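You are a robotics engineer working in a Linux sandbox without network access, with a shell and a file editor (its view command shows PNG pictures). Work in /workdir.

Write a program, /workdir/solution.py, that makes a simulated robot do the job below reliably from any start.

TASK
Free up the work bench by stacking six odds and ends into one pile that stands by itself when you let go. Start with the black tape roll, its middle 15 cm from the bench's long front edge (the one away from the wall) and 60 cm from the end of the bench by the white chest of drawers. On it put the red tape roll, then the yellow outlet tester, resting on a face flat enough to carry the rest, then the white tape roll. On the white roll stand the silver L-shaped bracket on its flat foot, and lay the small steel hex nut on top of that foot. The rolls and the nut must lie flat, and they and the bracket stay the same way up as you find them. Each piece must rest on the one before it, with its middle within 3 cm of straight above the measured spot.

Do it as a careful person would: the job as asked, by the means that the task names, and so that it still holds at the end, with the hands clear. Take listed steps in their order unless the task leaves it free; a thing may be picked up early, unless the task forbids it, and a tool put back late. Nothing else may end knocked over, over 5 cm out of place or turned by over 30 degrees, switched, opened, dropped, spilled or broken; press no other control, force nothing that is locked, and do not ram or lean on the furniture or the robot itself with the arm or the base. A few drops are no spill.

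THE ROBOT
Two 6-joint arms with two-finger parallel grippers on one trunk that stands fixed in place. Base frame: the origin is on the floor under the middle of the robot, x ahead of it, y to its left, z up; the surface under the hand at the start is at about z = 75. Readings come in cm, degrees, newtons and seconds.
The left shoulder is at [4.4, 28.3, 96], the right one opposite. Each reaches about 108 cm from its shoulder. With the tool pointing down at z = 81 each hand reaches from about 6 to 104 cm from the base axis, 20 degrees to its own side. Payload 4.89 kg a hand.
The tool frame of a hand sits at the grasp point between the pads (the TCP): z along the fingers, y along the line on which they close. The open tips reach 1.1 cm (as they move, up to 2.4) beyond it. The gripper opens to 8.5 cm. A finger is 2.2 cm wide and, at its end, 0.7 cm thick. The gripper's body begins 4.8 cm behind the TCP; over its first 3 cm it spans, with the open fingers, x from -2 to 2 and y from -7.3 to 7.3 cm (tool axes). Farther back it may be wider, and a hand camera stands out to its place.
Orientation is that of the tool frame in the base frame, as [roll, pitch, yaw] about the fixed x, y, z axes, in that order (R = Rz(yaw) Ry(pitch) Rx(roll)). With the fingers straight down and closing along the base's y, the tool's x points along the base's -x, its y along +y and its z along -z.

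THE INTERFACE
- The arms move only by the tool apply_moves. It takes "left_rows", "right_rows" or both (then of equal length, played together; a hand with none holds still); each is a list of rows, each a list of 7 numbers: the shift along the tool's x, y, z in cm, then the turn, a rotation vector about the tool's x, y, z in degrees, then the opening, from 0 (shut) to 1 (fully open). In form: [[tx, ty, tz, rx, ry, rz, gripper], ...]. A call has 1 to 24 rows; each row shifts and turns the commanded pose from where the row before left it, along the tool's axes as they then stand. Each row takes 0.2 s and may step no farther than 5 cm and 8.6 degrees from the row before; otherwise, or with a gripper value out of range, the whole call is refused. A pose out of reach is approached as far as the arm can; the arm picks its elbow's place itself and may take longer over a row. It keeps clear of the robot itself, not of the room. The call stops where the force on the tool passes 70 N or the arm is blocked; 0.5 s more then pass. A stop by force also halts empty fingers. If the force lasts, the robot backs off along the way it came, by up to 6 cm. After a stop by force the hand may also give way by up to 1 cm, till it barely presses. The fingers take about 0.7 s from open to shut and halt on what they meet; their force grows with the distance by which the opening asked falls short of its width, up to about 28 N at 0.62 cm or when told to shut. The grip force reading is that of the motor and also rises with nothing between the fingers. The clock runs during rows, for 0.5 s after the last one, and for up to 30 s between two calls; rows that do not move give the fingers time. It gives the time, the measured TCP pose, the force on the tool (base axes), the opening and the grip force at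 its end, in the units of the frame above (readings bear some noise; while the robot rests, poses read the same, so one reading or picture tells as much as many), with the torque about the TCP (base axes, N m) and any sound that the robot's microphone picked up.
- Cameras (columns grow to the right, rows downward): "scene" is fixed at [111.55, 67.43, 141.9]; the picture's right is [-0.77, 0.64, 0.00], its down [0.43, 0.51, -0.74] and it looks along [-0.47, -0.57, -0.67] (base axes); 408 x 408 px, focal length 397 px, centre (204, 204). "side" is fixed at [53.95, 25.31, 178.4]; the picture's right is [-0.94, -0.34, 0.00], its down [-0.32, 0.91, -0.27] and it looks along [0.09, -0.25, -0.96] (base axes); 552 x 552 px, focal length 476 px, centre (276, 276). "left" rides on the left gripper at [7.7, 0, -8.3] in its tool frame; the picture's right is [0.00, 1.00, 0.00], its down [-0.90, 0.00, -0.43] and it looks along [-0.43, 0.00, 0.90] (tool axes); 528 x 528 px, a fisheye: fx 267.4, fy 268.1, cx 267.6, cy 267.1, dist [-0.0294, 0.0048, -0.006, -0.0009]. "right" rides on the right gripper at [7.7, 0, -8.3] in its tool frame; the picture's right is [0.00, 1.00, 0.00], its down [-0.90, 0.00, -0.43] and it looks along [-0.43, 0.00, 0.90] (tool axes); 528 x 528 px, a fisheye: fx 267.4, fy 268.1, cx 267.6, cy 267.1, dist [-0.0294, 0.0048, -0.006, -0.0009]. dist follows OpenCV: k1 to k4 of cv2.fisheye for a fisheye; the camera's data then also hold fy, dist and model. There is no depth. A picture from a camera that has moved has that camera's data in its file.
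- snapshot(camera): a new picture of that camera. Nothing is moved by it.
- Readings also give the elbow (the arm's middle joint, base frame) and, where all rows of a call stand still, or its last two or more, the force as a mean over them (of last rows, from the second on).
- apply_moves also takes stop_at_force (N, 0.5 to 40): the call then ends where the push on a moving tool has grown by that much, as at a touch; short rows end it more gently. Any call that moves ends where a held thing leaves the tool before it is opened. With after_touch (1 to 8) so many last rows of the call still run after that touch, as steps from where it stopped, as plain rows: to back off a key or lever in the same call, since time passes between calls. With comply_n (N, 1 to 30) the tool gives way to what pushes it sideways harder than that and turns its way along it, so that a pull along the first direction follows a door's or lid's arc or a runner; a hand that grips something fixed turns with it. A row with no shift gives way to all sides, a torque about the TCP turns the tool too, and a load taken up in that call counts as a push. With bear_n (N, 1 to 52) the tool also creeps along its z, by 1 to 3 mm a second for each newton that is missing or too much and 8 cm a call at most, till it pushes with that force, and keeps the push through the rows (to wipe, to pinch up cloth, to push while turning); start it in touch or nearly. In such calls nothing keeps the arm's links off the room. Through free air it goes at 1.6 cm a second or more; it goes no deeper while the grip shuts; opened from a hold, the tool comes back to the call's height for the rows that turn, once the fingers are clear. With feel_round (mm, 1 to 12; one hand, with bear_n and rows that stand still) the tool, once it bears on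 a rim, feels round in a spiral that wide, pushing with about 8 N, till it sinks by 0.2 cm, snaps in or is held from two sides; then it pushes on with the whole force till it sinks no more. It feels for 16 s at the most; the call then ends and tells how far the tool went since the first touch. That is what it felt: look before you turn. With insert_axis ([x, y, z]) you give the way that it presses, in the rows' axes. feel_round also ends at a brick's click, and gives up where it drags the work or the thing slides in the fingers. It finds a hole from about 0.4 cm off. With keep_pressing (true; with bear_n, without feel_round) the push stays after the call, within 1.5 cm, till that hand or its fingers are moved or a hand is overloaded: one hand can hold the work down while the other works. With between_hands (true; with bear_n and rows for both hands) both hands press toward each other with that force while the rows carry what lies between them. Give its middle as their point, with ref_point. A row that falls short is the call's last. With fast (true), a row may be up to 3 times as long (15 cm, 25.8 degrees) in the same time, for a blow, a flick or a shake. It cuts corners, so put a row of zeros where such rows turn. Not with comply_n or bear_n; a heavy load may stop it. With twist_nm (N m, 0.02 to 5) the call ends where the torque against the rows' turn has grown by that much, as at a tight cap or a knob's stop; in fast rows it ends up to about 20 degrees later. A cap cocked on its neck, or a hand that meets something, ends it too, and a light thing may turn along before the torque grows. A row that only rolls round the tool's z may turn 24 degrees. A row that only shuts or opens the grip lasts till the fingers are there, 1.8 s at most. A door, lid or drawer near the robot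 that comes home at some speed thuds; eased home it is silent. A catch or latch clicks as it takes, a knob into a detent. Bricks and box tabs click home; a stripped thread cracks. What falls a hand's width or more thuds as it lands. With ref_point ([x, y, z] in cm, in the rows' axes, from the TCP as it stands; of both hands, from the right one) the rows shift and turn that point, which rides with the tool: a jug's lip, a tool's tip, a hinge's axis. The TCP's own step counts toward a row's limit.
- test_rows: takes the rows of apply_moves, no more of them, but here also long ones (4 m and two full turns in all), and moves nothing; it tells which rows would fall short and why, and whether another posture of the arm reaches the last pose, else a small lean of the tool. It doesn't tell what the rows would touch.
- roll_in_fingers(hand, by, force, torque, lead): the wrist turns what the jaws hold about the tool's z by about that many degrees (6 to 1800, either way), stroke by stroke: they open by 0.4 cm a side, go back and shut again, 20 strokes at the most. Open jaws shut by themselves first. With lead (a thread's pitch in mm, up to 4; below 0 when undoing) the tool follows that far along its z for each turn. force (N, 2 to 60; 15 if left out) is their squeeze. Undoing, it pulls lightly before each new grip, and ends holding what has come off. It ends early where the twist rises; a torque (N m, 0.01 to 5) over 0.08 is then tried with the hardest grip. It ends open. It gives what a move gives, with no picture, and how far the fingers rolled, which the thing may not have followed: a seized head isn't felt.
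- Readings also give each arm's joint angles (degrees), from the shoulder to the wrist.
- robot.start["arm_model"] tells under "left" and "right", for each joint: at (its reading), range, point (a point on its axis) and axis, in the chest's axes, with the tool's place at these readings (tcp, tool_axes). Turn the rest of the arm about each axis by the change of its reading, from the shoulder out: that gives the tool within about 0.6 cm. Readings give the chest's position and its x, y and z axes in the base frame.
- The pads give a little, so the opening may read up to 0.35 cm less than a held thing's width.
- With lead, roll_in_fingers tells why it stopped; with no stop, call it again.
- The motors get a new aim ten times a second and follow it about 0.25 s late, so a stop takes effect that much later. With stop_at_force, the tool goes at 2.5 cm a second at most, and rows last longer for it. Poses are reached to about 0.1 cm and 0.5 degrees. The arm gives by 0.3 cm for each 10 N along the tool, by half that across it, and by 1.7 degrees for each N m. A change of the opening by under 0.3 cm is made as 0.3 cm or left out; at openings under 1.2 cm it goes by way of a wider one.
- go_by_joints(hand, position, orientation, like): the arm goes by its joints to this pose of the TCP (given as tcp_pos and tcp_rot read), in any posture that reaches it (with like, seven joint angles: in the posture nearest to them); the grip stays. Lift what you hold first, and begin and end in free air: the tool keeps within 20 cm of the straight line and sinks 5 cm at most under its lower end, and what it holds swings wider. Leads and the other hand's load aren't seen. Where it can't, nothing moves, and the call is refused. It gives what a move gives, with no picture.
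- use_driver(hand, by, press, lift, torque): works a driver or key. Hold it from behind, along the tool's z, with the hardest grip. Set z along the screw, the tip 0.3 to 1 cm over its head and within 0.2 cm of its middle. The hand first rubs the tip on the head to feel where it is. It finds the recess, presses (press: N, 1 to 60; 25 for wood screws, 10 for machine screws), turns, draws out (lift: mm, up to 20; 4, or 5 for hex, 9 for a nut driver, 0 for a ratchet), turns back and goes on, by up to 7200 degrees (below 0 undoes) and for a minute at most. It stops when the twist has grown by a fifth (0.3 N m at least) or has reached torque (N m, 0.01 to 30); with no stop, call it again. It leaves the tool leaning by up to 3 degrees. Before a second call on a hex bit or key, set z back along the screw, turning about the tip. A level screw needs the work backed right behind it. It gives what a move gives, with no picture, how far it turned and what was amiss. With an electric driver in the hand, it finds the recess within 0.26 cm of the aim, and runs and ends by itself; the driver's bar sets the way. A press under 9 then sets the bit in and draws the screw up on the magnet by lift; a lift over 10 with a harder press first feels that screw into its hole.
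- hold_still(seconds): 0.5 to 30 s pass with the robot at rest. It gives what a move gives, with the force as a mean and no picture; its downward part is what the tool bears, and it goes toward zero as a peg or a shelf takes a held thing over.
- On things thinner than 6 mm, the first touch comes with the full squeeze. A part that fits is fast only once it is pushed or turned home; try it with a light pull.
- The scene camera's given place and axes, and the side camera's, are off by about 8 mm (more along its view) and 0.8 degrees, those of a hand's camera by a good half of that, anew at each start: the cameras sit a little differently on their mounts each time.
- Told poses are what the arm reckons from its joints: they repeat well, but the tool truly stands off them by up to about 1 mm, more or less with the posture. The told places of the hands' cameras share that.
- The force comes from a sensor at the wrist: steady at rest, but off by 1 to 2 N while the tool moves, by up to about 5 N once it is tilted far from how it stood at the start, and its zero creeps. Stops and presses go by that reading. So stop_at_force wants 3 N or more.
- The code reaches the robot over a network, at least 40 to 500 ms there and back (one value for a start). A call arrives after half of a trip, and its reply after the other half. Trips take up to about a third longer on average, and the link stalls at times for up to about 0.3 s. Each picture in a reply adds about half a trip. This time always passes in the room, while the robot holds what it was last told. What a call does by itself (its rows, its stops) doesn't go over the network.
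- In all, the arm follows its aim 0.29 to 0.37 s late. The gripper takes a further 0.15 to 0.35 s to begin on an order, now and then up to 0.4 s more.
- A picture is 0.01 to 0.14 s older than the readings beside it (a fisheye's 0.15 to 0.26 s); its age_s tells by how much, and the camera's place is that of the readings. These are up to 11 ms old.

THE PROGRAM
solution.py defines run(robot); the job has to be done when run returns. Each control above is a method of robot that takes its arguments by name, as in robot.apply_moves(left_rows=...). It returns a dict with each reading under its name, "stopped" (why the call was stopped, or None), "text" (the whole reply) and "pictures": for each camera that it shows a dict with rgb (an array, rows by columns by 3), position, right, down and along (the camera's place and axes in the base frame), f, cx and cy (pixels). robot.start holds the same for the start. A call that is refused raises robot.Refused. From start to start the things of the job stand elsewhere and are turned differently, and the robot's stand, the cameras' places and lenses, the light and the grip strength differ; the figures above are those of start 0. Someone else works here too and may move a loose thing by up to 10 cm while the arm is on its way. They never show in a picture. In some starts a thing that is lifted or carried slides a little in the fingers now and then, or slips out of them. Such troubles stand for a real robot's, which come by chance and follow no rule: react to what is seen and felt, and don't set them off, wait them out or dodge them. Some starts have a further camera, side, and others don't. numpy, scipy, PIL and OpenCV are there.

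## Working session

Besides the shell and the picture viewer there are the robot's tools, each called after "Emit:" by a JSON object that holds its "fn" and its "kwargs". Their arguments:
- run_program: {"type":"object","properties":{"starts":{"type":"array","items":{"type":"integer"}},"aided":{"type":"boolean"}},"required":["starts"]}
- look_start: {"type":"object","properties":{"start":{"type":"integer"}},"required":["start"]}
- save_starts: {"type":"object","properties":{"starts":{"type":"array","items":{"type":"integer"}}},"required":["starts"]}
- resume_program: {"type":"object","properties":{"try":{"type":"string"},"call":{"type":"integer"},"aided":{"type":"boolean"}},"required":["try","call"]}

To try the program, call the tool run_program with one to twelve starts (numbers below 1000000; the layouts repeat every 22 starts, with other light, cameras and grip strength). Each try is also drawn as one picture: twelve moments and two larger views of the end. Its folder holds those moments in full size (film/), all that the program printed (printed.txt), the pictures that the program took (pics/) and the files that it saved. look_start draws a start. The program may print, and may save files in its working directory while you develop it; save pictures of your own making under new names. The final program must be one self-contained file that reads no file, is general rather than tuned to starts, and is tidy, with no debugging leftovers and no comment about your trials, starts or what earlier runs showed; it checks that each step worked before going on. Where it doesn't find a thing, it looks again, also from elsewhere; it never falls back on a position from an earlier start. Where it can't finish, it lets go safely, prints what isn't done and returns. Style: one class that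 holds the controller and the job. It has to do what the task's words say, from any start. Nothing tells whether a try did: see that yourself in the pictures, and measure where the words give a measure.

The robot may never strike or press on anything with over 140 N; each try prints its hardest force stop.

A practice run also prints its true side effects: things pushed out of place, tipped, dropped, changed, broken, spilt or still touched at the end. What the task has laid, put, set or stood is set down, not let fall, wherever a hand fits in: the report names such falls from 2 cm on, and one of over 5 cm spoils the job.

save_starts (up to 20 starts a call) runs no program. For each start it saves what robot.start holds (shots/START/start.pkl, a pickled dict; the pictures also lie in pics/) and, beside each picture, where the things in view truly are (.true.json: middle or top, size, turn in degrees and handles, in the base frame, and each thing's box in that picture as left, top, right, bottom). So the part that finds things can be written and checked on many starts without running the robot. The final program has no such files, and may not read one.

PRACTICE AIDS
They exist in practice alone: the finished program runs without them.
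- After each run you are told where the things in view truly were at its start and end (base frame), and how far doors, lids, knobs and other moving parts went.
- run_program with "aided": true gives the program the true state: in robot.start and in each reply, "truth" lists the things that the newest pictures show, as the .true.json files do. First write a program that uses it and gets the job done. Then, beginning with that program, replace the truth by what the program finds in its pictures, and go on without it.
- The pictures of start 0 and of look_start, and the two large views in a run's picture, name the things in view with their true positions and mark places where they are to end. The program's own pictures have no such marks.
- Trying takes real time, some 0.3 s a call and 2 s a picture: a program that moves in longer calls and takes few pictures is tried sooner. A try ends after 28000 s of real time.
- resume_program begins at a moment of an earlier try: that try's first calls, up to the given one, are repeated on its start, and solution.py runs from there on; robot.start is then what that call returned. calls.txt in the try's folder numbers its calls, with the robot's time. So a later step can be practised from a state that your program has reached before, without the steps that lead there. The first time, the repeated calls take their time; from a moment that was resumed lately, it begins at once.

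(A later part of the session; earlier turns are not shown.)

```bash
cd /workdir; ls; ls dev runs | head -80; cat dev/aided.py
```

```text
dev
pics
runs
shots
solution.py
start0
view
dev:
aided.py
common.py
explore1.py
mounts.pkl
t_avg.py
t_cal.py
t_det.py
t_ref.py
vis.py
vis2.py

runs:
003_start0
004_start0
004_start18
005_start1
005_start10
005_start11
005_start13
005_start15
005_start19
005_start2
005_start21
005_start3
005_start4
005_start7
005_start8
import cv2, pickle
import numpy as np
from scipy.spatial.transform import Rotation


class Stacker:
    BENCH = 75.0
    ORDER = ('black roll', 'red roll', 'tester', 'white roll', 'bracket', 'nut')
    HEIGHT = {'roll': 1.9, 'tester': 2.7, 'bracket': 0.2, 'nut': 0.8}
    SOLIDS = {
        'roll': [(0, 0, 3.1, 1.9)],
        'tester': [(-1, 0, 2.0, 2.7), (1, 0, 2.0, 2.7), (-3.5, 0, 1.0, 2.0), (3.5, 0, 1.0, 2.0)],
        'bracket': [(-2.9, y, 0.45, 6.0) for y in (-1.6, -0.8, 0, 0.8, 1.6)] + [(-1, 0, 2.4, 0.2), (1, 0, 2.4, 0.2)],
        'nut': [(0, 0, 0.95, 0.8)]}
    GRIPS = {
        'roll': [dict(point=(0, 0, 1.1), yaws=range(0, 360, 15), width=6.2, opening=7.9, tips=0.25, lean=25, cost=0)],
        'tester': [dict(point=(0, 0, 1.5), yaws=(0, 180), width=3.2, opening=5.4, tips=0.4, lean=30, cost=0)],
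        'bracket': [dict(point=(-2.9, 0, 4.6), yaws=(90, 270), width=0.2, opening=2.8, tips=2.8, lean=45, cost=0),
                    dict(point=(-2.9, 0, 4.6), yaws=(0, 180), width=4.0, opening=6.2, tips=2.8, lean=45, cost=1.5)],
        'nut': [dict(point=(0, 0, 0.45), yaws=range(0, 360, 60), width=1.6, opening=3.2, tips=0.1, lean=20, cost=0)]}
    FULL = 8.52

    def __init__(self, robot):
        self.robot = robot
        self.now = robot.start
        self.arms = {h: self._arm_measures(h) for h in ('left', 'right')}
        self.grip = {'left': 1.0, 'right': 1.0}
        self.poses = {}
        self.log = []

    @staticmethod
    def _wrap(a):
        return (a + 180.0) % 360.0 - 180.0

    @staticmethod
    def _flat(x, y, z, yaw=0.0):
        c, s = np.cos(np.radians(yaw)), np.sin(np.radians(yaw))
        return np.array([[c, -s, 0, x], [s, c, 0, y], [0, 0, 1, z], [0, 0, 0, 1.0]])

    @staticmethod
    def _yaw(pose):
        return np.degrees(np.arctan2(pose[1, 0], pose[0, 0]))

    @staticmethod
    def _apply(pose, pts):
        return np.asarray(pts, float) @ pose[:3, :3].T + pose[:3, 3]

    def _frame(self, stance):
        c, s = np.cos(np.radians(stance[4])), np.sin(np.radians(stance[4]))
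        return self._flat(*stance[:4]) @ np.array([[-c, 0, s, 0], [0, 1, 0, 0], [-s, 0, -c, 0], [0, 0, 0, 1]])

    def _tool(self, hand):
        f = np.eye(4)
        f[:3, :3] = Rotation.from_euler('xyz', self.now[hand + '_tcp_rot'], degrees=True).as_matrix()
        f[:3, 3] = self.now[hand + '_tcp_pos']
        return f

    def _stance(self, hand):
        f = self._tool(hand)
        yaw = np.degrees(np.arctan2(-f[0, 1], f[1, 1]))
        return self._unwind(hand, [*f[:3, 3], yaw, np.degrees(np.arctan2(-f[2, 0], -f[2, 2]))])

    def _bearing(self, hand, p):
        d = np.asarray(p[:2]) - self.arms[hand]['base'][:2]
        return np.degrees(np.arctan2(d[1], d[0]) - np.arcsin(self.arms[hand]['offset'] / np.hypot(*d)))

    def _unwind(self, hand, stance):
        s = np.array(stance, float)
        b = self._bearing(hand, s)
        s[3] = b + self._wrap(s[3] - b)
        return s

    def _arm_measures(self, hand):
        m = self.robot.start['arm_model'][hand]
        p, a = np.array(m['point']), np.array(m['axis'])
        span = lambda d: np.linalg.norm(d - (d @ a[1]) * a[1])
        return dict(base=np.array(self.robot.start['chest position']) + [p[0, 0], p[0, 1], p[1, 2]],
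                    length=span(p[3] - p[1]) + span(p[4] - p[3]), offset=(p[5] - p[0]) @ a[1],
                    wrist=abs((p[6] - p[5]) @ a[5]), hand=abs((m['tcp'] - p[5]) @ a[6]))

    def _slack(self, hand, stance):
        arm, f = self.arms[hand], self._frame(stance)
        w = f[:3, 3] - arm['hand'] * f[:3, 2]
        b = np.radians(self._bearing(hand, w))
        side = np.array([-np.sin(b), np.cos(b), 0])
        link = np.cross(f[:3, 2], side)
        link /= np.linalg.norm(link)
        if -link @ f[:3, 0] < np.cos(np.radians(165)):
            return -50.0
        return arm['length'] - np.linalg.norm(w - arm['wrist'] * link - arm['offset'] * side - arm['base'])

    def _pull_in(self, hand, stance):
        s = np.array(stance, float)
        d = self.arms[hand]['base'][:2] - s[:2]
        for _ in range(3):
            k = self._slack(hand, s)
            if -50 < k < 0.5:
                s[:2] += d / np.hypot(*d) * (0.55 - k)
        return s

    @staticmethod
    def _tip(width):
        return np.sqrt(5.715 ** 2 - (width / 2 - 0.55) ** 2) - 3.29

    def _hand_points(self, opening):
        tip, y = self._tip(opening), opening / 2
        lines = []
        for sx in (-1, 1):
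            for sy in (-1, 1):
                line = [(0, y, tip), (1.1, y, tip), (1.1, y + 0.75, tip), (1.1, y + 1.3, tip - 2.5), (1.4, y + 2.6, tip - 4.5),
                        (2, y + 3.05, -4.8), (2, max(6.4, y + 3.05), -7), (2, 2, -4.8), (2, 0, -4.8), (4, 1, -7.8), (4, 3, -12)]
                lines.append(np.array(line) * (sx, sy, 1))
        lines += [np.array([(4, 0, -11), (6, sy, -7.3), (9.8, sy, -7.3), (11, sy, -11)]) for sy in (-1.8, 1.8)]
        return np.vstack([np.linspace(a, b, int(np.linalg.norm(b - a) / 0.9) + 1, endpoint=False)
                          for line in lines for a, b in zip(line[:-1], line[1:])])

    @staticmethod
    def _kind(name):
        return name.split()[-1]

    def _solids(self, without=()):
        out = [(0, 0, 0, 0)]
        for name, pose in self.poses.items():
            if name not in without:
                for x, y, r, top in self.SOLIDS[self._kind(name)]:
                    p = self._apply(pose, (x, y, top))
                    out.append((p[0], p[1], r, p[2]))
        return np.array(out)

    @staticmethod
    def _gaps(points, solids):
        beside = np.hypot(points[:, None, 0] - solids[:, 0], points[:, None, 1] - solids[:, 1]) - solids[:, 2]
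        return beside, points[:, None, 2] - solids[:, 3]

    def _clearance(self, points, solids):
        return np.maximum(*self._gaps(points, solids)).min()

    def _rows(self, hand, path, step):
        last, rows = self._tool(hand), []
        start = self._stance(hand)
        path = np.vstack([start, path])
        d = np.diff(path, axis=0)
        effort = np.maximum(np.linalg.norm(d[:, :3], axis=1) / step, np.hypot(d[:, 3], d[:, 4]) / 7.5)
        along = np.concatenate([[0], np.cumsum(effort + 1e-9)])
        for s in np.linspace(0, along[-1], int(along[-1]) + 2)[1:]:
            frame = self._frame([np.interp(s, along, path[:, k]) for k in range(5)])
            move = np.linalg.inv(last) @ frame
            rows.append([*move[:3, 3].tolist(), *Rotation.from_matrix(move[:3, :3]).as_rotvec(degrees=True).tolist(), self.grip[hand]])
            last = frame
        return rows

    def _play(self, hand, rows, **guard):
        for i in range(0, len(rows), 24):
            self.now = self.robot.apply_moves(**{hand + '_rows': rows[i:i + 24]}, **guard)
            if self.now['stopped']:
                print('   stopped:', self.now['t'], self.now['stopped'][:110], self.now[hand+'_tcp_pos'], self.now[hand+'_wrist_force'], self.now[hand+'_width'])
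                return False
        return True

    def _rest(self, hand, n=2):
        return [[0.0] * 6 + [self.grip[hand]]] * n

    def _follow(self, hand, path, step=4.0, **guard):
        return self._play(hand, self._rows(hand, path, step) + self._rest(hand), **guard)

    def _set_grip(self, hand, opening):
        self.grip[hand] = float(min(1.0, opening / self.FULL))
        self._play(hand, self._rest(hand, 3))

    def _route(self, hand, start, goal, points, solids, heights, margin):
        d = goal - start
        n = int(max(np.hypot(*d[:2]), abs(d[3]) / 5, abs(d[4]) / 3)) + 2
        path = np.linspace(start, goal, n)
        path[:, 2] = np.linspace(*heights, n)
        for _ in range(2):
            for s in path:
                p = self._apply(self._frame(s), points)
                beside, above = self._gaps(p, solids)
                s[2] += max(0.0, margin - above[beside < margin].min(initial=99))
            k = np.arange(n)
            path[:, 2] = (path[:, 2] - 1.2 * np.abs(k[:, None] - k)).max(axis=1)
            path = np.array([self._pull_in(hand, s) for s in path])
        return np.vstack([path, goal])

    def _travel(self, hand, goal):
        start, goal = self._stance(hand), self._pull_in(hand, self._unwind(hand, goal))
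        floor = self.BENCH + 12 if np.hypot(*(goal - start)[:2]) > 4 or abs(goal[3]-start[3]) > 20 else 0
        pts = self._hand_points(max(self.now[hand + '_width'], self.grip[hand] * self.FULL))
        return self._follow(hand, self._route(hand, start, goal, pts, self._solids(), (max(start[2], floor), max(goal[2], floor)), 1.5))

    def _view_stance(self, hand, point, distance, yaw, lean=0):
        options = []
        for turn in range(-180, 180, 15):
            for tilt in range(lean, 46, 5):
                for slant in (15, 25):
                    s = self._unwind(hand, [*point, yaw + turn, tilt])
                    a = np.radians(slant)
                    s[:3] -= self._frame(s)[:3, :3] @ (np.array([7.7, 0, -8.3]) + distance * np.array([-np.sin(a), 0, np.cos(a)]))
                    s[2] = max(s[2], self.BENCH + 12)
                    options.append((abs(turn) / 30 + (tilt - lean) / 15 + (slant > 15) * 0.5 + 5 * max(0, 0.8 - self._slack(hand, s)), s))
        return min(options, key=lambda o: o[0])[1]

    def _grasp_stance(self, hand, pose, grip, yaw, tilt):
        t = np.radians(tilt)
        depth = (grip['point'][2] - grip['tips'] - 1.1 * abs(np.sin(t))) / np.cos(t)
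        s = self._unwind(hand, [*self._apply(pose, grip['point']), self._yaw(pose) + yaw, tilt])
        s[:3] += (depth - self._tip(grip['width'])) * self._frame(s)[:3, 2]
        return s

    def _stance_cost(self, hand, stance, points, solids):
        slack = min(self._slack(hand, stance), self._slack(hand, stance + (0, 0, 4, 0, 0)))
        if slack < 0.4:
            return np.inf
        p = self._apply(self._frame(stance), points)
        if p[points[:, 2] < -4, 2].min() < self.BENCH + 1.5:
            return np.inf
        clear = self._clearance(p, solids)
        return (max(0, 2 - slack) + 2 * max(0, 1.5 - clear) ** 2 + 20 * max(0, 0.4 - clear)
                + (abs(stance[3] - self._bearing(hand, stance)) / 120) ** 2)

    def _plan(self, name, goals, below):
        pose, best = self.poses[name], (np.inf, None)
        solids = self._solids([name])
        above = self._solids([name] + list(below))
        if name == 'nut':
            up = self._solids([n for n in self.poses if n != 'bracket'])
            above = np.vstack([above, up[1:6]])
        for hand in self.arms:
            for grip in self.GRIPS[self._kind(name)]:
                points, known = self._hand_points(grip['opening']), {}
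                for tilt in sorted(range(-grip['lean'], grip['lean'] + 1, 5), key=abs):
                    for yaw in grip['yaws']:
                        pick = self._grasp_stance(hand, pose, grip, yaw, tilt)
                        cost = grip['cost'] + abs(tilt) / 10 + (hand != ('left' if name in('bracket','nut') else 'right')) * 1.0
                        if cost < best[0]:
                            cost += self._stance_cost(hand, pick, points, np.vstack([solids, self.clutter]))
                        for goal, extra in goals if cost < best[0] else ():
                            place = self._grasp_stance(hand, goal, grip, yaw, tilt)
                            key = tuple(place.round(1))
                            if key not in known:
                                known[key] = self._stance_cost(hand, place, points, above)
                            total = cost + extra + known[key] + (abs(place[3] - pick[3]) / 120) ** 2
                            if total < best[0]:
                                best = total, dict(hand=hand, grip=grip, yaw=yaw, tilt=tilt, goal=goal, pick=pick, place=place)
        return best

    # ---------------- aided parts
    def _take_truth(self, r):
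        for t in r.get('truth', []):
            n = {'outlet tester': 'tester', 'angle bracket': 'bracket', 'nut': 'nut', 'insulating tape': 'roll'}.get(t['name'])
            if t['name'] == 'bench top':
                self.A, self.B = np.array([1, 1]) / 2 ** .5, np.array([1, -1]) / 2 ** .5
                self.corner = np.array(t['top'][:2]) - 86 * self.A - 35 * self.B
            if not n: continue
            c = np.array(t['centre'])
            if n == 'roll':
                rolls = [k for k in self.poses if 'roll' in k]
                if len(rolls) < 3: n = ['black roll', 'red roll', 'white roll'][len(rolls)]
                else: n = min(rolls, key=lambda k: np.linalg.norm(self.poses[k][:3, 3] + (0, 0, .95) - c) - (self.held == k) * 1)
            yaw = t['yaw']
            if n == 'tester':
                yaw += 90; c = c + 0.65 * np.array([np.cos(np.radians(yaw)), np.sin(np.radians(yaw)), 0])
            if n == 'nut': yaw += 0
            self.poses[n] = self._flat(c[0], c[1], c[2] - {'roll': .92, 'tester': 1.33, 'bracket': 3, 'nut': .4}[self._kind(n)], yaw)
            self.raw[n] = t

    def snap(self, hand, tag):
        r = self.robot.snapshot(camera=hand)
        if self.held: self.poses[self.held] = self._tool(hand) @ self.rel
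        self._take_truth(r)
        self.log.append(dict(tag=tag, hand=hand, now={k: v for k, v in self.now.items() if k not in ('pictures', 'text', 'truth','arm_model')},
                             truth=r['truth'], poses=dict(self.poses), raw=dict(self.raw), held=self.held))

    def look(self, hand, point, dist, yaw, tag, lean=0):
        self._travel(hand, self._view_stance(hand, point, dist, yaw, lean)); self.snap(hand, tag)

    def at(self, u, v, z=0): return np.array([*(self.corner + u * self.A + v * self.B), self.BENCH + z])

    def park(self, hand):
        self.grip[hand] = 1.0
        self._travel(hand, [48, 42 if hand == 'left' else -42, 105, 0, 0])

    def run(self):
        self.held, self.raw = None, {}
        self._take_truth(self.now)
        self.clutter = np.array([(*self.at(u, 36)[:2], 1.2, 79.5) for u in range(12, 46, 2)] + [(*self.at(32.5, 38)[:2], 1.8, 83.1)]
                                + [(*self.at(u, 32)[:2], 1, 76.7) for u in range(8, 21, 2)])
        spot = self.at(60, 15)
        self.park('left')
        for u, v in ((8, 12), (30, 18), (50, 15)): self.look('right', self.at(u, v), 32, 0, 'survey')
        for yaw in (-80, 90): self.look('right', self.at(32, 13), 24, yaw, 'calib')
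        self.park('right')
        for yaw in (-100, -20, 60): self.look('left', self.at(32, 13), 24, yaw, 'calib')
        for u, v in ((62, 15), (80, 15), (98, 13)): self.look('left', self.at(u, v), 30, -30, 'survey')
        self.park('left')
        last = None
        for i, name in enumerate(self.ORDER):
            for attempt in range(3):
                z = self.BENCH + sum(self.HEIGHT[self._kind(n)] for n in self.ORDER[:i])
                kind = self._kind(name)
                if kind == 'roll': goals = [(self._flat(*spot[:2], z, self._yaw(self.poses[name]) + y), 0) for y in range(0, 360, 15)]
                elif kind == 'tester': goals = [(self._flat(*spot[:2], z, y), (self._wrap(2 * y + 10) / 80) ** 2) for y in range(0, 360, 10)]
                elif kind == 'bracket':
                    goals = [(self._flat(*spot[:2], z, self._yaw(self.poses['tester']) + y + d) @ self._flat(1.1, 0, 0), (d / 20) ** 2) for y in (0, 180) for d in range(-30, 31, 10)]
                    goals = [(g, c + (g[0, 0] > 0) * 1.0) for g, c in goals]
                else: goals = [(self.poses['bracket'] @ self._flat(0, 0, .2, y), 0) for y in range(0, 360, 10)]
                cost, plan = self._plan(name, goals, self.ORDER[:i])
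                hand, grip = plan['hand'], plan['grip']
                print(name, 'plan', round(cost, 2), hand, grip['width'], plan['pick'].round(1), plan['place'].round(1))
                if last and last != hand: self.park(last)
                last = hand
                before = self.poses[name].copy()
                self.grip[hand] = 1.0
                self._travel(hand, plan['pick'] + (0, 0, 9, 0, 0)); self.snap(hand, 'hover ' + name)
                if np.linalg.norm(before[:3, 3] - self.poses[name][:3, 3]) > 1: print('   MOVED before hover', before[:3, 3], self.poses[name][:3, 3]); continue
                self.grip[hand] = grip['opening'] / self.FULL
                self._follow(hand, [plan['pick'] + (0, 0, 4, 0, 0)]); self.snap(hand, 'near ' + name)
                if np.linalg.norm(before[:3, 3] - self.poses[name][:3, 3]) > 1: print('   MOVED before near', before[:3, 3], self.poses[name][:3, 3]); continue
                self._follow(hand, [plan['pick']], 0.5, stop_at_force=5)
                self._set_grip(hand, 0)
                print('   grasp', (self._stance(hand) - plan['pick']).round(2), self.now[hand + '_width'], self.now[hand + '_grip_force'], self.now[hand + '_wrist_force'])
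                self.snap(hand, 'grasp ' + name)
                self.rel = np.linalg.inv(self._tool(hand)) @ self.poses[name]; self.held = name
                load = np.array([(x + r * np.cos(a), y + r * np.sin(a), 0) for x, y, r, top in self.SOLIDS[kind] for a in np.arange(0, 6.28, .52)])
                pts = np.vstack([self._hand_points(grip['width']), self._apply(self.rel, load)])
                start, goal = self._stance(hand), plan['place'] + (0, 0, 1.5, 0, 0)
                path = self._route(hand, start, goal, pts, self._solids([name]), (start[2] + 1.5,) * 2, 1.45)
                ok = self._follow(hand, path, 2.0)
                self.snap(hand, 'carried ' + name)
                slid = np.linalg.inv(self._tool(hand)) @ self.poses[name]
                print('   carried', ok, (self._stance(hand) - goal).round(2), 'slid', (slid - self.rel)[:3, 3].round(2), self.raw[name]['tilt'], self.now[hand + '_width'], self.now[hand + '_wrist_force'])
                if not ok:
                    self.held = None; self.grip[hand] = 1.0
                    self._follow(hand, [self._stance(hand) + (0, 0, 6, 0, 0)]); self.snap(hand, 'lost ' + name); print('   LOST', self.raw[name]); continue
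                self._follow(hand, [plan['place'] - (0, 0, 0.5, 0, 0)], 0.12, stop_at_force=3.5)
                print('   down', (self._stance(hand) - plan['place']).round(2), self.now[hand + '_wrist_force'])
                self._set_grip(hand, grip['opening']); self.held = None
                self._follow(hand, [self._pull_in(hand, self._stance(hand) + (0, 0, 7.5 if name == 'nut' else 5.5, 0, 0))], 1.5)
                self.snap(hand, 'placed ' + name)
                self.grip[hand] = 1.0
                self.look(hand, self.poses[name][:3, 3] + (0, 0, 3 if kind in ('bracket', 'nut') else 1.5), 19, self._stance(hand)[3] + (50 if self._stance(hand)[3] < 0 else -50), 'check ' + name)
                print('   result', (self.poses[name] - plan['goal'])[:3, 3].round(2), self.raw[name]['tilt'], self.raw[name]['foot_top_z'])
                break
        self.park(last)
        print({n: (self.poses[n][:3, 3] - spot).round(1).tolist() for n in self.ORDER})


def print(*a):
    with open("dev.txt","a") as f: f.write(" ".join(map(str,a))+"\n")


def run(robot):
    s = Stacker(robot)
    try:
        s.run()
    finally:
        pickle.dump(s.log, open('log.pkl', 'wb'))
```

```bash
cd /workdir/dev; cat common.py vis.py vis2.py t_cal.py t_ref.py t_det.py
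```

```text
import pickle, json, glob, numpy as np, cv2
def load(i): return pickle.load(open(f'/workdir/shots/{i}/start.pkl','rb'))
def truth(i):
    out={}
    for f in glob.glob(f'/workdir/shots/{i}/pics/*.true.json'):
        for t in json.load(open(f))['things']:
            out[(t['name'],tuple(t.get('centre',t.get('top'))))]=t
    return list(out.values())
def save(name,img): cv2.imwrite(f'/workdir/view/{name}.png',np.ascontiguousarray(img[...,::-1]) if img.ndim==3 else img)
from scipy.spatial.transform import Rotation as Rot
def project(cam,P):
    P=np.asarray(P,float)-cam['position']
    x,y,z=P@cam['right'],P@cam['down'],P@cam['along']
    if cam.get('model')=='fisheye':
        r=np.hypot(x,y)+1e-9; th=np.arctan2(r,z); k=cam['dist']; t2=th*th
        d=th*(1+t2*(k[0]+t2*(k[1]+t2*(k[2]+t2*k[3]))))/r
        return np.stack([cam['cx']+cam['f']*x*d,cam['cy']+cam['fy']*y*d],-1)
    return np.stack([cam['cx']+cam['f']*x/z,cam['cy']+cam['f']*y/z],-1)
def ortho(cam,c,half,res,z,yaw=0):
    n=int(2*half/res); g=(np.arange(n)-(n-1)/2)*res
    U,V=np.meshgrid(g,-g); a=np.radians(yaw)
    P=np.stack([c[0]+U*np.cos(a)-V*np.sin(a),c[1]+U*np.sin(a)+V*np.cos(a),np.full_like(U,z)],-1)
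    uv=project(cam,P).astype(np.float32)
    return cv2.remap(cam['rgb'],uv[...,0],uv[...,1],cv2.INTER_CUBIC)
def grid(im,res,step=1):
    im=im.copy(); n=im.shape[0]
    for k in range(-50,51):
        p=int(round((n-1)/2+k*step/res))
        if 0<=p<n:
            im[p,::4]=(0,255,0) if k==0 else (0,160,255); im[::4,p]=(0,255,0) if k==0 else (0,160,255)
    return im
def cam_from(png):
    c=json.load(open(png[:-4]+'.json'))
    c={k:(np.array(v) if isinstance(v,list) else v) for k,v in c.items()}
    c['rgb']=cv2.imread(png)[...,::-1].copy(); return c
def runlog(d):
    L=pickle.load(open(f'/workdir/runs/{d}/log.pkl','rb'))
    P=[p for p in sorted(glob.glob(f'/workdir/runs/{d}/pics/*.png')) if '/000_' not in p]
    assert len(P)==len(L),(len(P),len(L))
    for l,p in zip(L,P): l['png']=p
    return L
RUNS=['004_start0','004_start18']+[f'005_start{i}' for i in (1,2,3,4,7,8,10,11,13,15,19,21)]
def sheet(name,ims,cols,scale=1.0):
    ims=list(ims); ims+=[ims[0]*0]*(-len(ims)%cols)
    m=np.vstack([np.hstack(ims[i:i+cols]) for i in range(0,len(ims),cols)])
    save(name,cv2.resize(m,None,fx=scale,fy=scale,interpolation=cv2.INTER_AREA if scale<1 else cv2.INTER_CUBIC))
def setup(d,cls):
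    L=runlog(d)
    class R: start=load(int(d.split('start')[1]) if int(d.split('start')[1])<40 else 0)
    s=cls(R)
    def view(l):
        s.now=l['now']; return s._view(l['hand'],cam_from(l['png']))
    return s,L,view
import itertools, cv2, numpy as np
from scipy.optimize import least_squares
from scipy.spatial.transform import Rotation
import aided
class V(aided.Stacker):
    LENS = np.array([7.7, 0.0, -8.3])
    def __init__(self, robot):
        super().__init__(robot)
        self.mount = {h: np.eye(4) for h in ('left', 'right', 'scene', 'side')}

    @staticmethod
    def _shift(steps):
        """Poses for rows of [x, y, z, turn about x, y, z]."""
        steps = np.asarray(steps, float)
        out = np.zeros(steps.shape[:-1] + (4, 4))
        out[..., :3, :3] = Rotation.from_rotvec(steps[..., 3:], degrees=True).as_matrix()
        out[..., :3, 3], out[..., 3, 3] = steps[..., :3], 1
        return out

    def _view(self, camera, picture):
        view = dict(picture, camera=camera, told=np.eye(4))
        view['told'][:3] = np.column_stack([picture[k] for k in ('right', 'down', 'along', 'position')])
        free = np.zeros(picture['rgb'].shape[:2], np.uint8)
        free[2:-2, 2:-2] = 1
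        if camera in self.arms:
            rows, cols = np.indices(free.shape)
            free[np.hypot(cols - view['cx'], rows - view['cy']) > 0.99 * view['f']] = 0
            y = max(self.now[camera + '_width'], 0) / 2
            tip = self._tip(2 * y)
            parts = [[(1.1, y, tip), (1.1, y + 0.75, tip), (1.1, y, tip - 3.8), (1.1, y + 1.3, tip - 2), (1.3, y + 2, tip - 3.8)],
                     [(1.9, y + 0.1, tip - 3.8), (1.9, y + 2.8, tip - 3.8), (1.9, y + 3.6, -4.8), (1.9, 7.3, -7), (1.9, 0.5, -8.3), (1.9, 7.3, -8.3)],
                     [(2, 0, -4.8), (2, 3.5, -4.8), (3.8, 0, -7.8), (3.8, 5, -8.3), (6, 0, -8.3)]]
            for part, side in itertools.product(parts, (-1, 1)):
                corners = np.vstack([np.array(part) * (sx, side, 1) for sx in (-1, 1)])
                corners = np.linspace(corners[:, None], corners[None], 5).reshape(-1, 3)
                pixels = self._pixels(view, self._apply(self._tool(camera), corners))
                cv2.fillConvexPoly(free, cv2.convexHull(pixels.astype(np.int32)), 0)
            free = cv2.erode(free, np.ones((5, 5), np.uint8))
        view['free'] = free.astype(np.float32)
        view['image'] = np.log(picture['rgb'].astype(np.float32) + 20)
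        view['edges'] = self._edge_field(view['image']) * view['free'][..., None]
        return view

    FLOOR = 0.03
    def _edge_field(self, image):
        smooth = cv2.GaussianBlur(image, (0, 0), 0.8)
        gx, gy = cv2.Scharr(smooth, -1, 1, 0) / 32, cv2.Scharr(smooth, -1, 0, 1) / 32
        xx, yy, xy = (gx * gx).sum(2), (gy * gy).sum(2), (gx * gy).sum(2)
        size = np.sqrt(xx + yy) + 1e-6
        peak = cv2.GaussianBlur(cv2.dilate(size, np.ones((5, 5), np.uint8)), (0, 0), 1.5)
        return np.dstack([xx - yy, 2 * xy]) / (size * (peak + self.FLOOR))[..., None]

    def _eye(self, view):
        return view['told'] @ self.mount[view['camera']]

    def _pixels(self, view, points):
        eye = self._eye(view)
        x, y, z = np.moveaxis((points - eye[:3, 3]) @ eye[:3, :3], -1, 0)
        if 'dist' in view:
            r = np.hypot(x, y) + 1e-9
            angle = np.minimum(np.arctan2(r, z), 1.4)
            k = angle * np.polyval([*view['dist'][::-1], 1], angle * angle) / r
        else:
            k = 1 / np.maximum(z, 1e-3)
        return np.stack([view['cx'] + view['f'] * x * k, view['cy'] + view.get('fy', view['f']) * y * k], -1).astype(np.float32)

    @staticmethod
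    def _sample(image, pixels):
        return cv2.remap(image, pixels, None, cv2.INTER_LINEAR)

    @staticmethod
    def _ring(x, y, z, r, n):
        a = np.linspace(0, 2 * np.pi, n, endpoint=False)
        return np.column_stack([x + r * np.cos(a), y + r * np.sin(a), z + 0 * a, -np.sin(a), np.cos(a), 0 * a])

    @staticmethod
    def _lines(corners, spacing):
        out = []
        for a, b in itertools.pairwise(np.array(corners, float)):
            length = np.linalg.norm(b - a)
            n = max(1, round(length / spacing))
            out += [[*(a + (b - a) * (i + 0.5) / n), *(b - a) / length] for i in range(n)]
        return np.array(out)

    def _scores(self, views, outline, poses, weights=None):
        total = np.zeros(len(poses))
        points = np.einsum('kij,nj->kni', poses[:, :3, :3], outline[:, :3]) + poses[:, None, :3, 3]
        ahead = points + 0.05 * np.einsum('kij,nj->kni', poses[:, :3, :3], outline[:, 3:6])
        for i, view in enumerate(views):
            pixels = self._pixels(view, points)
            tx, ty = np.moveaxis(self._pixels(view, ahead) - pixels, -1, 0)
            field = self._sample(view['edges'], pixels)
            e = (field[..., 0] * (ty * ty - tx * tx) - field[..., 1] * 2 * tx * ty) / (tx * tx + ty * ty + 1e-6)
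            total += e.mean(1) / len(views) if weights is None else e @ weights[i]
        return total

    def _refine(self, score, pose, steps, rounds=7):
        moves = np.array(list(itertools.product(*[(0, -s, s) if s else (0,) for s in steps])), float)
        for _ in range(40):
            trials = pose @ self._shift(moves)
            values = score(trials)
            pose = trials[values.argmax()]
            if values.argmax() == 0:
                moves, rounds = moves / 2, rounds - 1
                if not rounds:
                    break
        return values.max(), pose
import itertools, cv2, numpy as np
from scipy import ndimage
import vis
class V(vis.V):
    def __init__(self, robot):
        super().__init__(robot)
        self.outlines = self._make_outlines()

    def _make_outlines(self):
        holes = ((2.3, -0.8), (3.72, 0.8), (5.12, -0.8))
        hexagon = [(0.93 * np.cos(a), 0.93 * np.sin(a), 0.7) for a in np.radians(np.arange(0, 361, 60))]
        box = lambda x, y, z: self._lines([(x, y, z), (-x, y, z), (-x, -y, z), (x, -y, z), (x, y, z)], 0.3)
        upright = [self._ring(d, y, 0, 0.26, 6)[:, [2, 1, 0, 5, 4, 3]] - (2.9, 0, 0, 0, 0, 0) for d, y in holes]
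        return {
            'roll': np.vstack([self._ring(0, 0, 1.9, r, 40) for r in (1.71, 2.05, 3.11)]),
            'tester': np.vstack([box(1.85, 1.33, 2.7), box(2.55, 1.58, 2.6)]),
            'bracket': np.vstack([self._lines([(-2.8, 2.02, 0.2), (3.02, 2.02, 0.2), (3.02, -2.02, 0.2), (-2.8, -2.02, 0.2)], 0.3),
                                  self._lines([(-2.9, 2.02, 0.2), (-2.9, 2.02, 6), (-2.9, -2.02, 6), (-2.9, -2.02, 0.2)], 0.4),
                                  self._lines([(-2.9, 2, 0.2), (-2.9, -2, 0.2)], 0.5),
                                  *[self._ring(d - 3, y, 0.2, 0.26, 12) for d, y in holes], *upright]),
            'nut': np.vstack([self._ring(0, 0, 0.8, 0.42, 20), self._lines(hexagon, 0.23)])}

    def _weights(self, views, kind, pose):
        """How much each outline point counts in each view: not at all where it is hidden, more where it is seen large."""
        outline, out = self.outlines[kind], []
        for view in views:
            eye = self._apply(np.linalg.inv(pose), self._eye(view)[:3, 3])
            seen = self._sample(view['free'], self._pixels(view, self._apply(pose, outline[None, :, :3])))[0]
            if kind == 'bracket' and eye[0] < -3.2:
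                share = (outline[:, :1] + 2.9) / (outline[:, :1] - eye[0])
                cross = outline[:, :3] + share * (eye - outline[:, :3])
                seen[(outline[:, 0] > -2.85) & (abs(cross[:, 1]) < 2.1) & (cross[:, 2] < 6.1)] = 0
            out.append(seen * max(eye[2], 0) ** 2 / np.linalg.norm(eye) ** 4)
        return np.array(out) / (np.sum(out) + 1e-12)

    def _grid(self, spans, steps):
        axes = [np.arange(-np.floor(s / d + 1e-6), s / d + 1e-6) * d if s else [0] for s, d in zip(spans, steps)]
        return self._shift(np.array(list(itertools.product(*axes)), float))

    TURN = {'roll': 0, 'tester': 4, 'bracket': 3, 'nut': 7.5}
    def _fit(self, views, kind, pose, span=0.45, turn=6, free=False):
        weights = self._weights(views, kind, pose)
        used = [i for i in range(len(views)) if weights[i].sum() > 0.03]
        if not used:
            return 0.0, pose
        score = lambda poses: self._scores([views[i] for i in used], self.outlines[kind], poses, weights[used])
        step = self.TURN[kind]
        trials = pose @ self._grid((span, span, 0, 0, 0, step and (30 if kind == 'nut' else turn)), (0.15, 0.15, 0, 0, 0, step))
        return self._refine(score, trials[score(trials).argmax()], (0.08, 0.08, 0, 0, 0, step / 2), 4)

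    def _plane_field(self, views, points):
        total, weight = 0, 1e-9
        for view in views:
            pixels = self._pixels(view, points)
            ray = self._eye(view)[:3, 3] - points
            w = self._sample(view['free'], pixels) * ray[..., 2] ** 2 / np.sum(ray * ray, -1) ** 2
            total = total + self._edge_field(self._sample(view['image'], pixels)) * w[..., None]
            weight = weight + w
        return (total / (weight + 4e-5)[..., None]).astype(np.float32)

    def _candidates(self, views, kind, area, count):
        """area: a pose and the half sizes of the level patch around it."""
        centre, half = area
        cell = 0.09 if kind == 'nut' else 0.13
        xs, ys = (np.arange(-h, h, cell) for h in half)
        outline = self.outlines[kind]
        outline = outline[(abs(outline[:, 5]) < 1e-6)]
        levels = {'roll': [1.9], 'tester': [2.7], 'bracket': [0.2, 6.0], 'nut': [0.8]}[kind]
        parts = [outline[abs(outline[:, 2] - z) < 0.15] for z in levels]
        fields = [self._plane_field(views, self._apply(centre, np.dstack([*np.meshgrid(xs, ys), np.full((len(ys), len(xs)), z)]))) for z in levels]
        yaws = {'roll': [0], 'tester': range(0, 180, 6), 'bracket': range(0, 360, 5), 'nut': range(0, 60, 15)}[kind]
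        n = int(np.hypot(outline[:, 0], outline[:, 1]).max() / cell) + 3
        best, turn = np.full((len(ys), len(xs)), -1.0), np.zeros((len(ys), len(xs)))
        for yaw in yaws:
            total = 0
            for part, field in zip(parts, fields):
                col, row, _ = self._apply(self._flat(0, 0, 0, yaw), part[:, :3]).T / cell + n
                twice = 2 * (np.arctan2(part[:, 4], part[:, 3]) + np.radians(yaw + 90))
                for k, values in enumerate((np.cos(twice), np.sin(twice))):
                    kernel = np.zeros((2 * n + 1, 2 * n + 1), np.float32)
                    np.add.at(kernel, (np.rint(row).astype(int), np.rint(col).astype(int)), values)
                    total = total + cv2.filter2D(field[..., k], -1, kernel, borderType=cv2.BORDER_CONSTANT)
            turn[total > best] = yaw
            best = np.maximum(best, total)
        rows, cols = np.nonzero(best == ndimage.maximum_filter(best, int(1.5 / cell)))
        order = np.argsort(-best[rows, cols])[:count]
        return [centre @ self._flat(xs[c], ys[r], 0, turn[r, c]) for r, c in zip(rows[order], cols[order])]

    def _colours(self, view, pose, points):
        pixels = self._pixels(view, self._apply(pose, points[None, :, :3]))
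        seen = self._sample(view['free'], pixels)[0] > 0.9
        return self._sample(view['image'], pixels)[0], seen
from common import *
import vis,time
from scipy.optimize import least_squares
def calib(s,L,view,verbose=False):
    O=np.vstack([s._ring(0,0,1.9,r,40) for r in (1.66,2.0)])
    for hand in ('right','left'):
        ls=[l for l in L if l['hand']==hand and (l['tag']=='calib' or (l['tag']=='survey' and hand=='right'))]
        vs=[view(l) for l in ls]; obs=[]
        P0=np.array([ls[0]['poses'][n][:2,3] for n in ('black roll','red roll','white roll')])
        for v in vs:
            for k,p in enumerate(P0):
                g=np.array([[x,y,0,0,0,0] for x in np.arange(-1.5,1.6,.1) for y in np.arange(-1.5,1.6,.1)])
                poses=s._flat(*p,75)@s._shift(g)
                sc=s._scores([v],O,poses)
                q,pose=s._refine(lambda P:s._scores([v],O,P),poses[sc.argmax()],(.1,.1,0,0,0,0))
                if q>.45: obs.append((v,k,s._pixels(v,s._apply(pose,(0,0,1.9))),q))
        def res(x):
            s.mount[hand]=s._shift(x[:6])
            return np.concatenate([(s._pixels(v,np.array([*x[6+2*k:8+2*k],76.9])).astype(float)-uv)/.5 for v,k,uv,q in obs]+[x[:3]/.4,x[3:6]/.5])
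        r=least_squares(res,np.r_[np.full(6,1e-3),P0.ravel()],diff_step=None,jac=lambda x:np.array([(res(x+e)-res(x-e))/.04 for e in np.eye(12)*.02]).T,loss='soft_l1')
        e=res(r.x)
        if verbose: print(hand,len(obs),'q',np.round([min(o[3] for o in obs),np.mean([o[3] for o in obs])],2),'mount',r.x[:6].round(2),'err',(r.x[6:]-P0.ravel()).round(2),'rms',(e[:-6].std()*.5).round(2))
if __name__=='__main__':
  M={}
  for d in RUNS:
    s,L,view=setup(d,vis.V); calib(s,L,view,True); M[d]=s.mount
  pickle.dump(M,open('mounts.pkl','wb'))
  ims=[]
  for l in L:
    if l['tag'] in('hover tester','carried red roll','carried tester','carried bracket','near nut','carried nut'):
        v=view(l); im=v['rgb'].copy(); im=np.clip(im*1.6,0,255).astype(np.uint8); im[cv2.Canny((v['free']*255).astype(np.uint8),50,100)>0]=(0,255,0); ims.append(im[200:])
  sheet('m',ims,3)
from common import *
import vis
from scipy.optimize import least_squares
M={};radii=[]
for d in RUNS:
    s,L,view=setup(d,vis.V)
    O={'roll':np.vstack([s._ring(0,0,1.9,r,40) for r in (1.66,2.0)]),
       'nut':np.vstack([s._ring(0,0,.8,.45,16),s._lines([(.92*np.cos(a),.92*np.sin(a),.7) for a in np.radians(np.arange(0,361,60))],.25)]),
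       'bracket':np.vstack([s._lines([(-2.8,2,.2),(3,2,.2),(3,-2,.2),(-2.8,-2,.2)],.3)]+[s._ring(x,y,.2,.26,10) for x,y in((-.85,-.8),(.6,.85),(2.05,-.8))])}
    for hand in ('right','left'):
        obs=[]
        for l in L:
            if l['hand']!=hand or l['held'] or l['tag'].startswith(('grasp','lost')): continue
            v=view(l)
            seen=[t['centre'] for t in l['truth'] if 'centre' in t]
            for n,p in l['poses'].items():
                k=n.split()[-1]
                if k=='tester' or l['raw'][n]['tilt']>1 or l['raw'][n]['centre'] not in seen: continue
                if any(m!=n and np.hypot(*(q-p)[:2,3])<4 and q[2,3]>p[2,3] for m,q in l['poses'].items()): continue
                p=p.copy(); p[2,3]=l['raw'][n]['foot_top_z'][0]
                c=s._apply(p,(0,0,O[k][0,2])); dv=s._eye(v)[:3,3]-c
                if np.linalg.norm(dv)>(36 if k=='roll' else 30) or dv[2]<.7*np.linalg.norm(dv): continue
                if s._sample(v['free'],s._pixels(v,s._apply(p,O[k][:,:3])[None])).mean()<.95: continue
                g=np.array([[x,y,0,0,0,0] for x in np.arange(-1.2,1.3,.1) for y in np.arange(-1.2,1.3,.1)])
                poses=p@s._shift(g); sc=s._scores([v],O[k],poses)
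                q,pose=s._refine(lambda P:s._scores([v],O[k],P),poses[sc.argmax()],(.1,.1,0,0,0,0),6)
                if q>.45: obs.append((v,c,s._pixels(v,s._apply(pose,(0,0,O[k][0,2]))),np.linalg.norm(dv),k,p,n))
        def res(x):
            s.mount[hand]=s._shift(x[:6])
            return np.concatenate([(s._pixels(v,c).astype(float)-uv)*dist/267/.07 for v,c,uv,dist,*_ in obs]+[x[:3]/.5,x[3:6]/.5])
        r=least_squares(res,np.zeros(6),jac=lambda x:np.array([(res(x+e)-res(x-e))/.04 for e in np.eye(6)*.02]).T,loss='soft_l1')
        e=res(r.x)
        print(d,hand,len(obs),'mount',r.x.round(2),'med/max cm',(np.median(abs(e[:-6]))*.07).round(3),(abs(e[:-6]).max()*.07).round(2))
        if hand=='right':
          for v,c,uv,dist,k,p,n in obs:
            if k=='roll' and dist<17:
                q,pose=s._refine(lambda P:s._scores([v],O[k],P),p,(.1,.1,0,0,0,0),6)
                rr=np.arange(1.4,3.4,.01); sc=np.array([s._scores([v],s._ring(0,0,1.9,r_,60),pose[None])[0] for r_ in rr])
                radii.append((n,[rr[(rr>a)&(rr<b)][sc[(rr>a)&(rr<b)].argmax()] for a,b in((1.4,1.82),(1.82,2.3),(2.8,3.3))]))
    M[d]=s.mount
pickle.dump(M,open('mounts.pkl','wb'))
for n in ('black roll','red roll','white roll'):
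    a=np.array([r for m,r in radii if m==n]); print(n,np.median(a,0),a.std(0).round(3))
from common import *
import vis2,time
M=pickle.load(open('mounts.pkl','rb'))
for d in RUNS:
    s,L,view=setup(d,vis2.V); s.mount=M[d]
    ls=[l for l in L if l['tag'] in('survey','calib')]; vs=[view(l) for l in ls]
    s.held=None;s.raw={}; s._take_truth({'truth':truth(int(d.split('start')[1]))}); P=ls[-1]['poses']
    area=(s._flat(*s.at(58,18),45),(58,21)); out=d+' '
    t=time.time()
    for k,c in (('roll',5),('tester',4),('bracket',6),('nut',10)):
        F=sorted([(*s._fit(vs,k,p),i) for i,p in enumerate(s._candidates(vs,k,area,c))],key=lambda f:-f[0])
        out+=f'| {k[:3]} '; bad=0
        for q,p,i in F:
            n=min(P,key=lambda n:np.hypot(*(P[n]-p)[:2,3])); e=np.hypot(*(P[n]-p)[:2,3])
            if n.endswith(k) and e<.6: out+=f"{q:.2f}(#{i} {e:.2f}"+('' if k=='roll' else f" {s._wrap((s._yaw(p)-s._yaw(P[n]))*{'tester':2,'bracket':1,'nut':6}[k])/{'tester':2,'bracket':1,'nut':6}[k]:.0f}")+') '
            elif not bad: bad=1; out+=f"x{q:.2f}{n[:3] if e<5 else ''} "
    print(out,round(time.time()-t))
```

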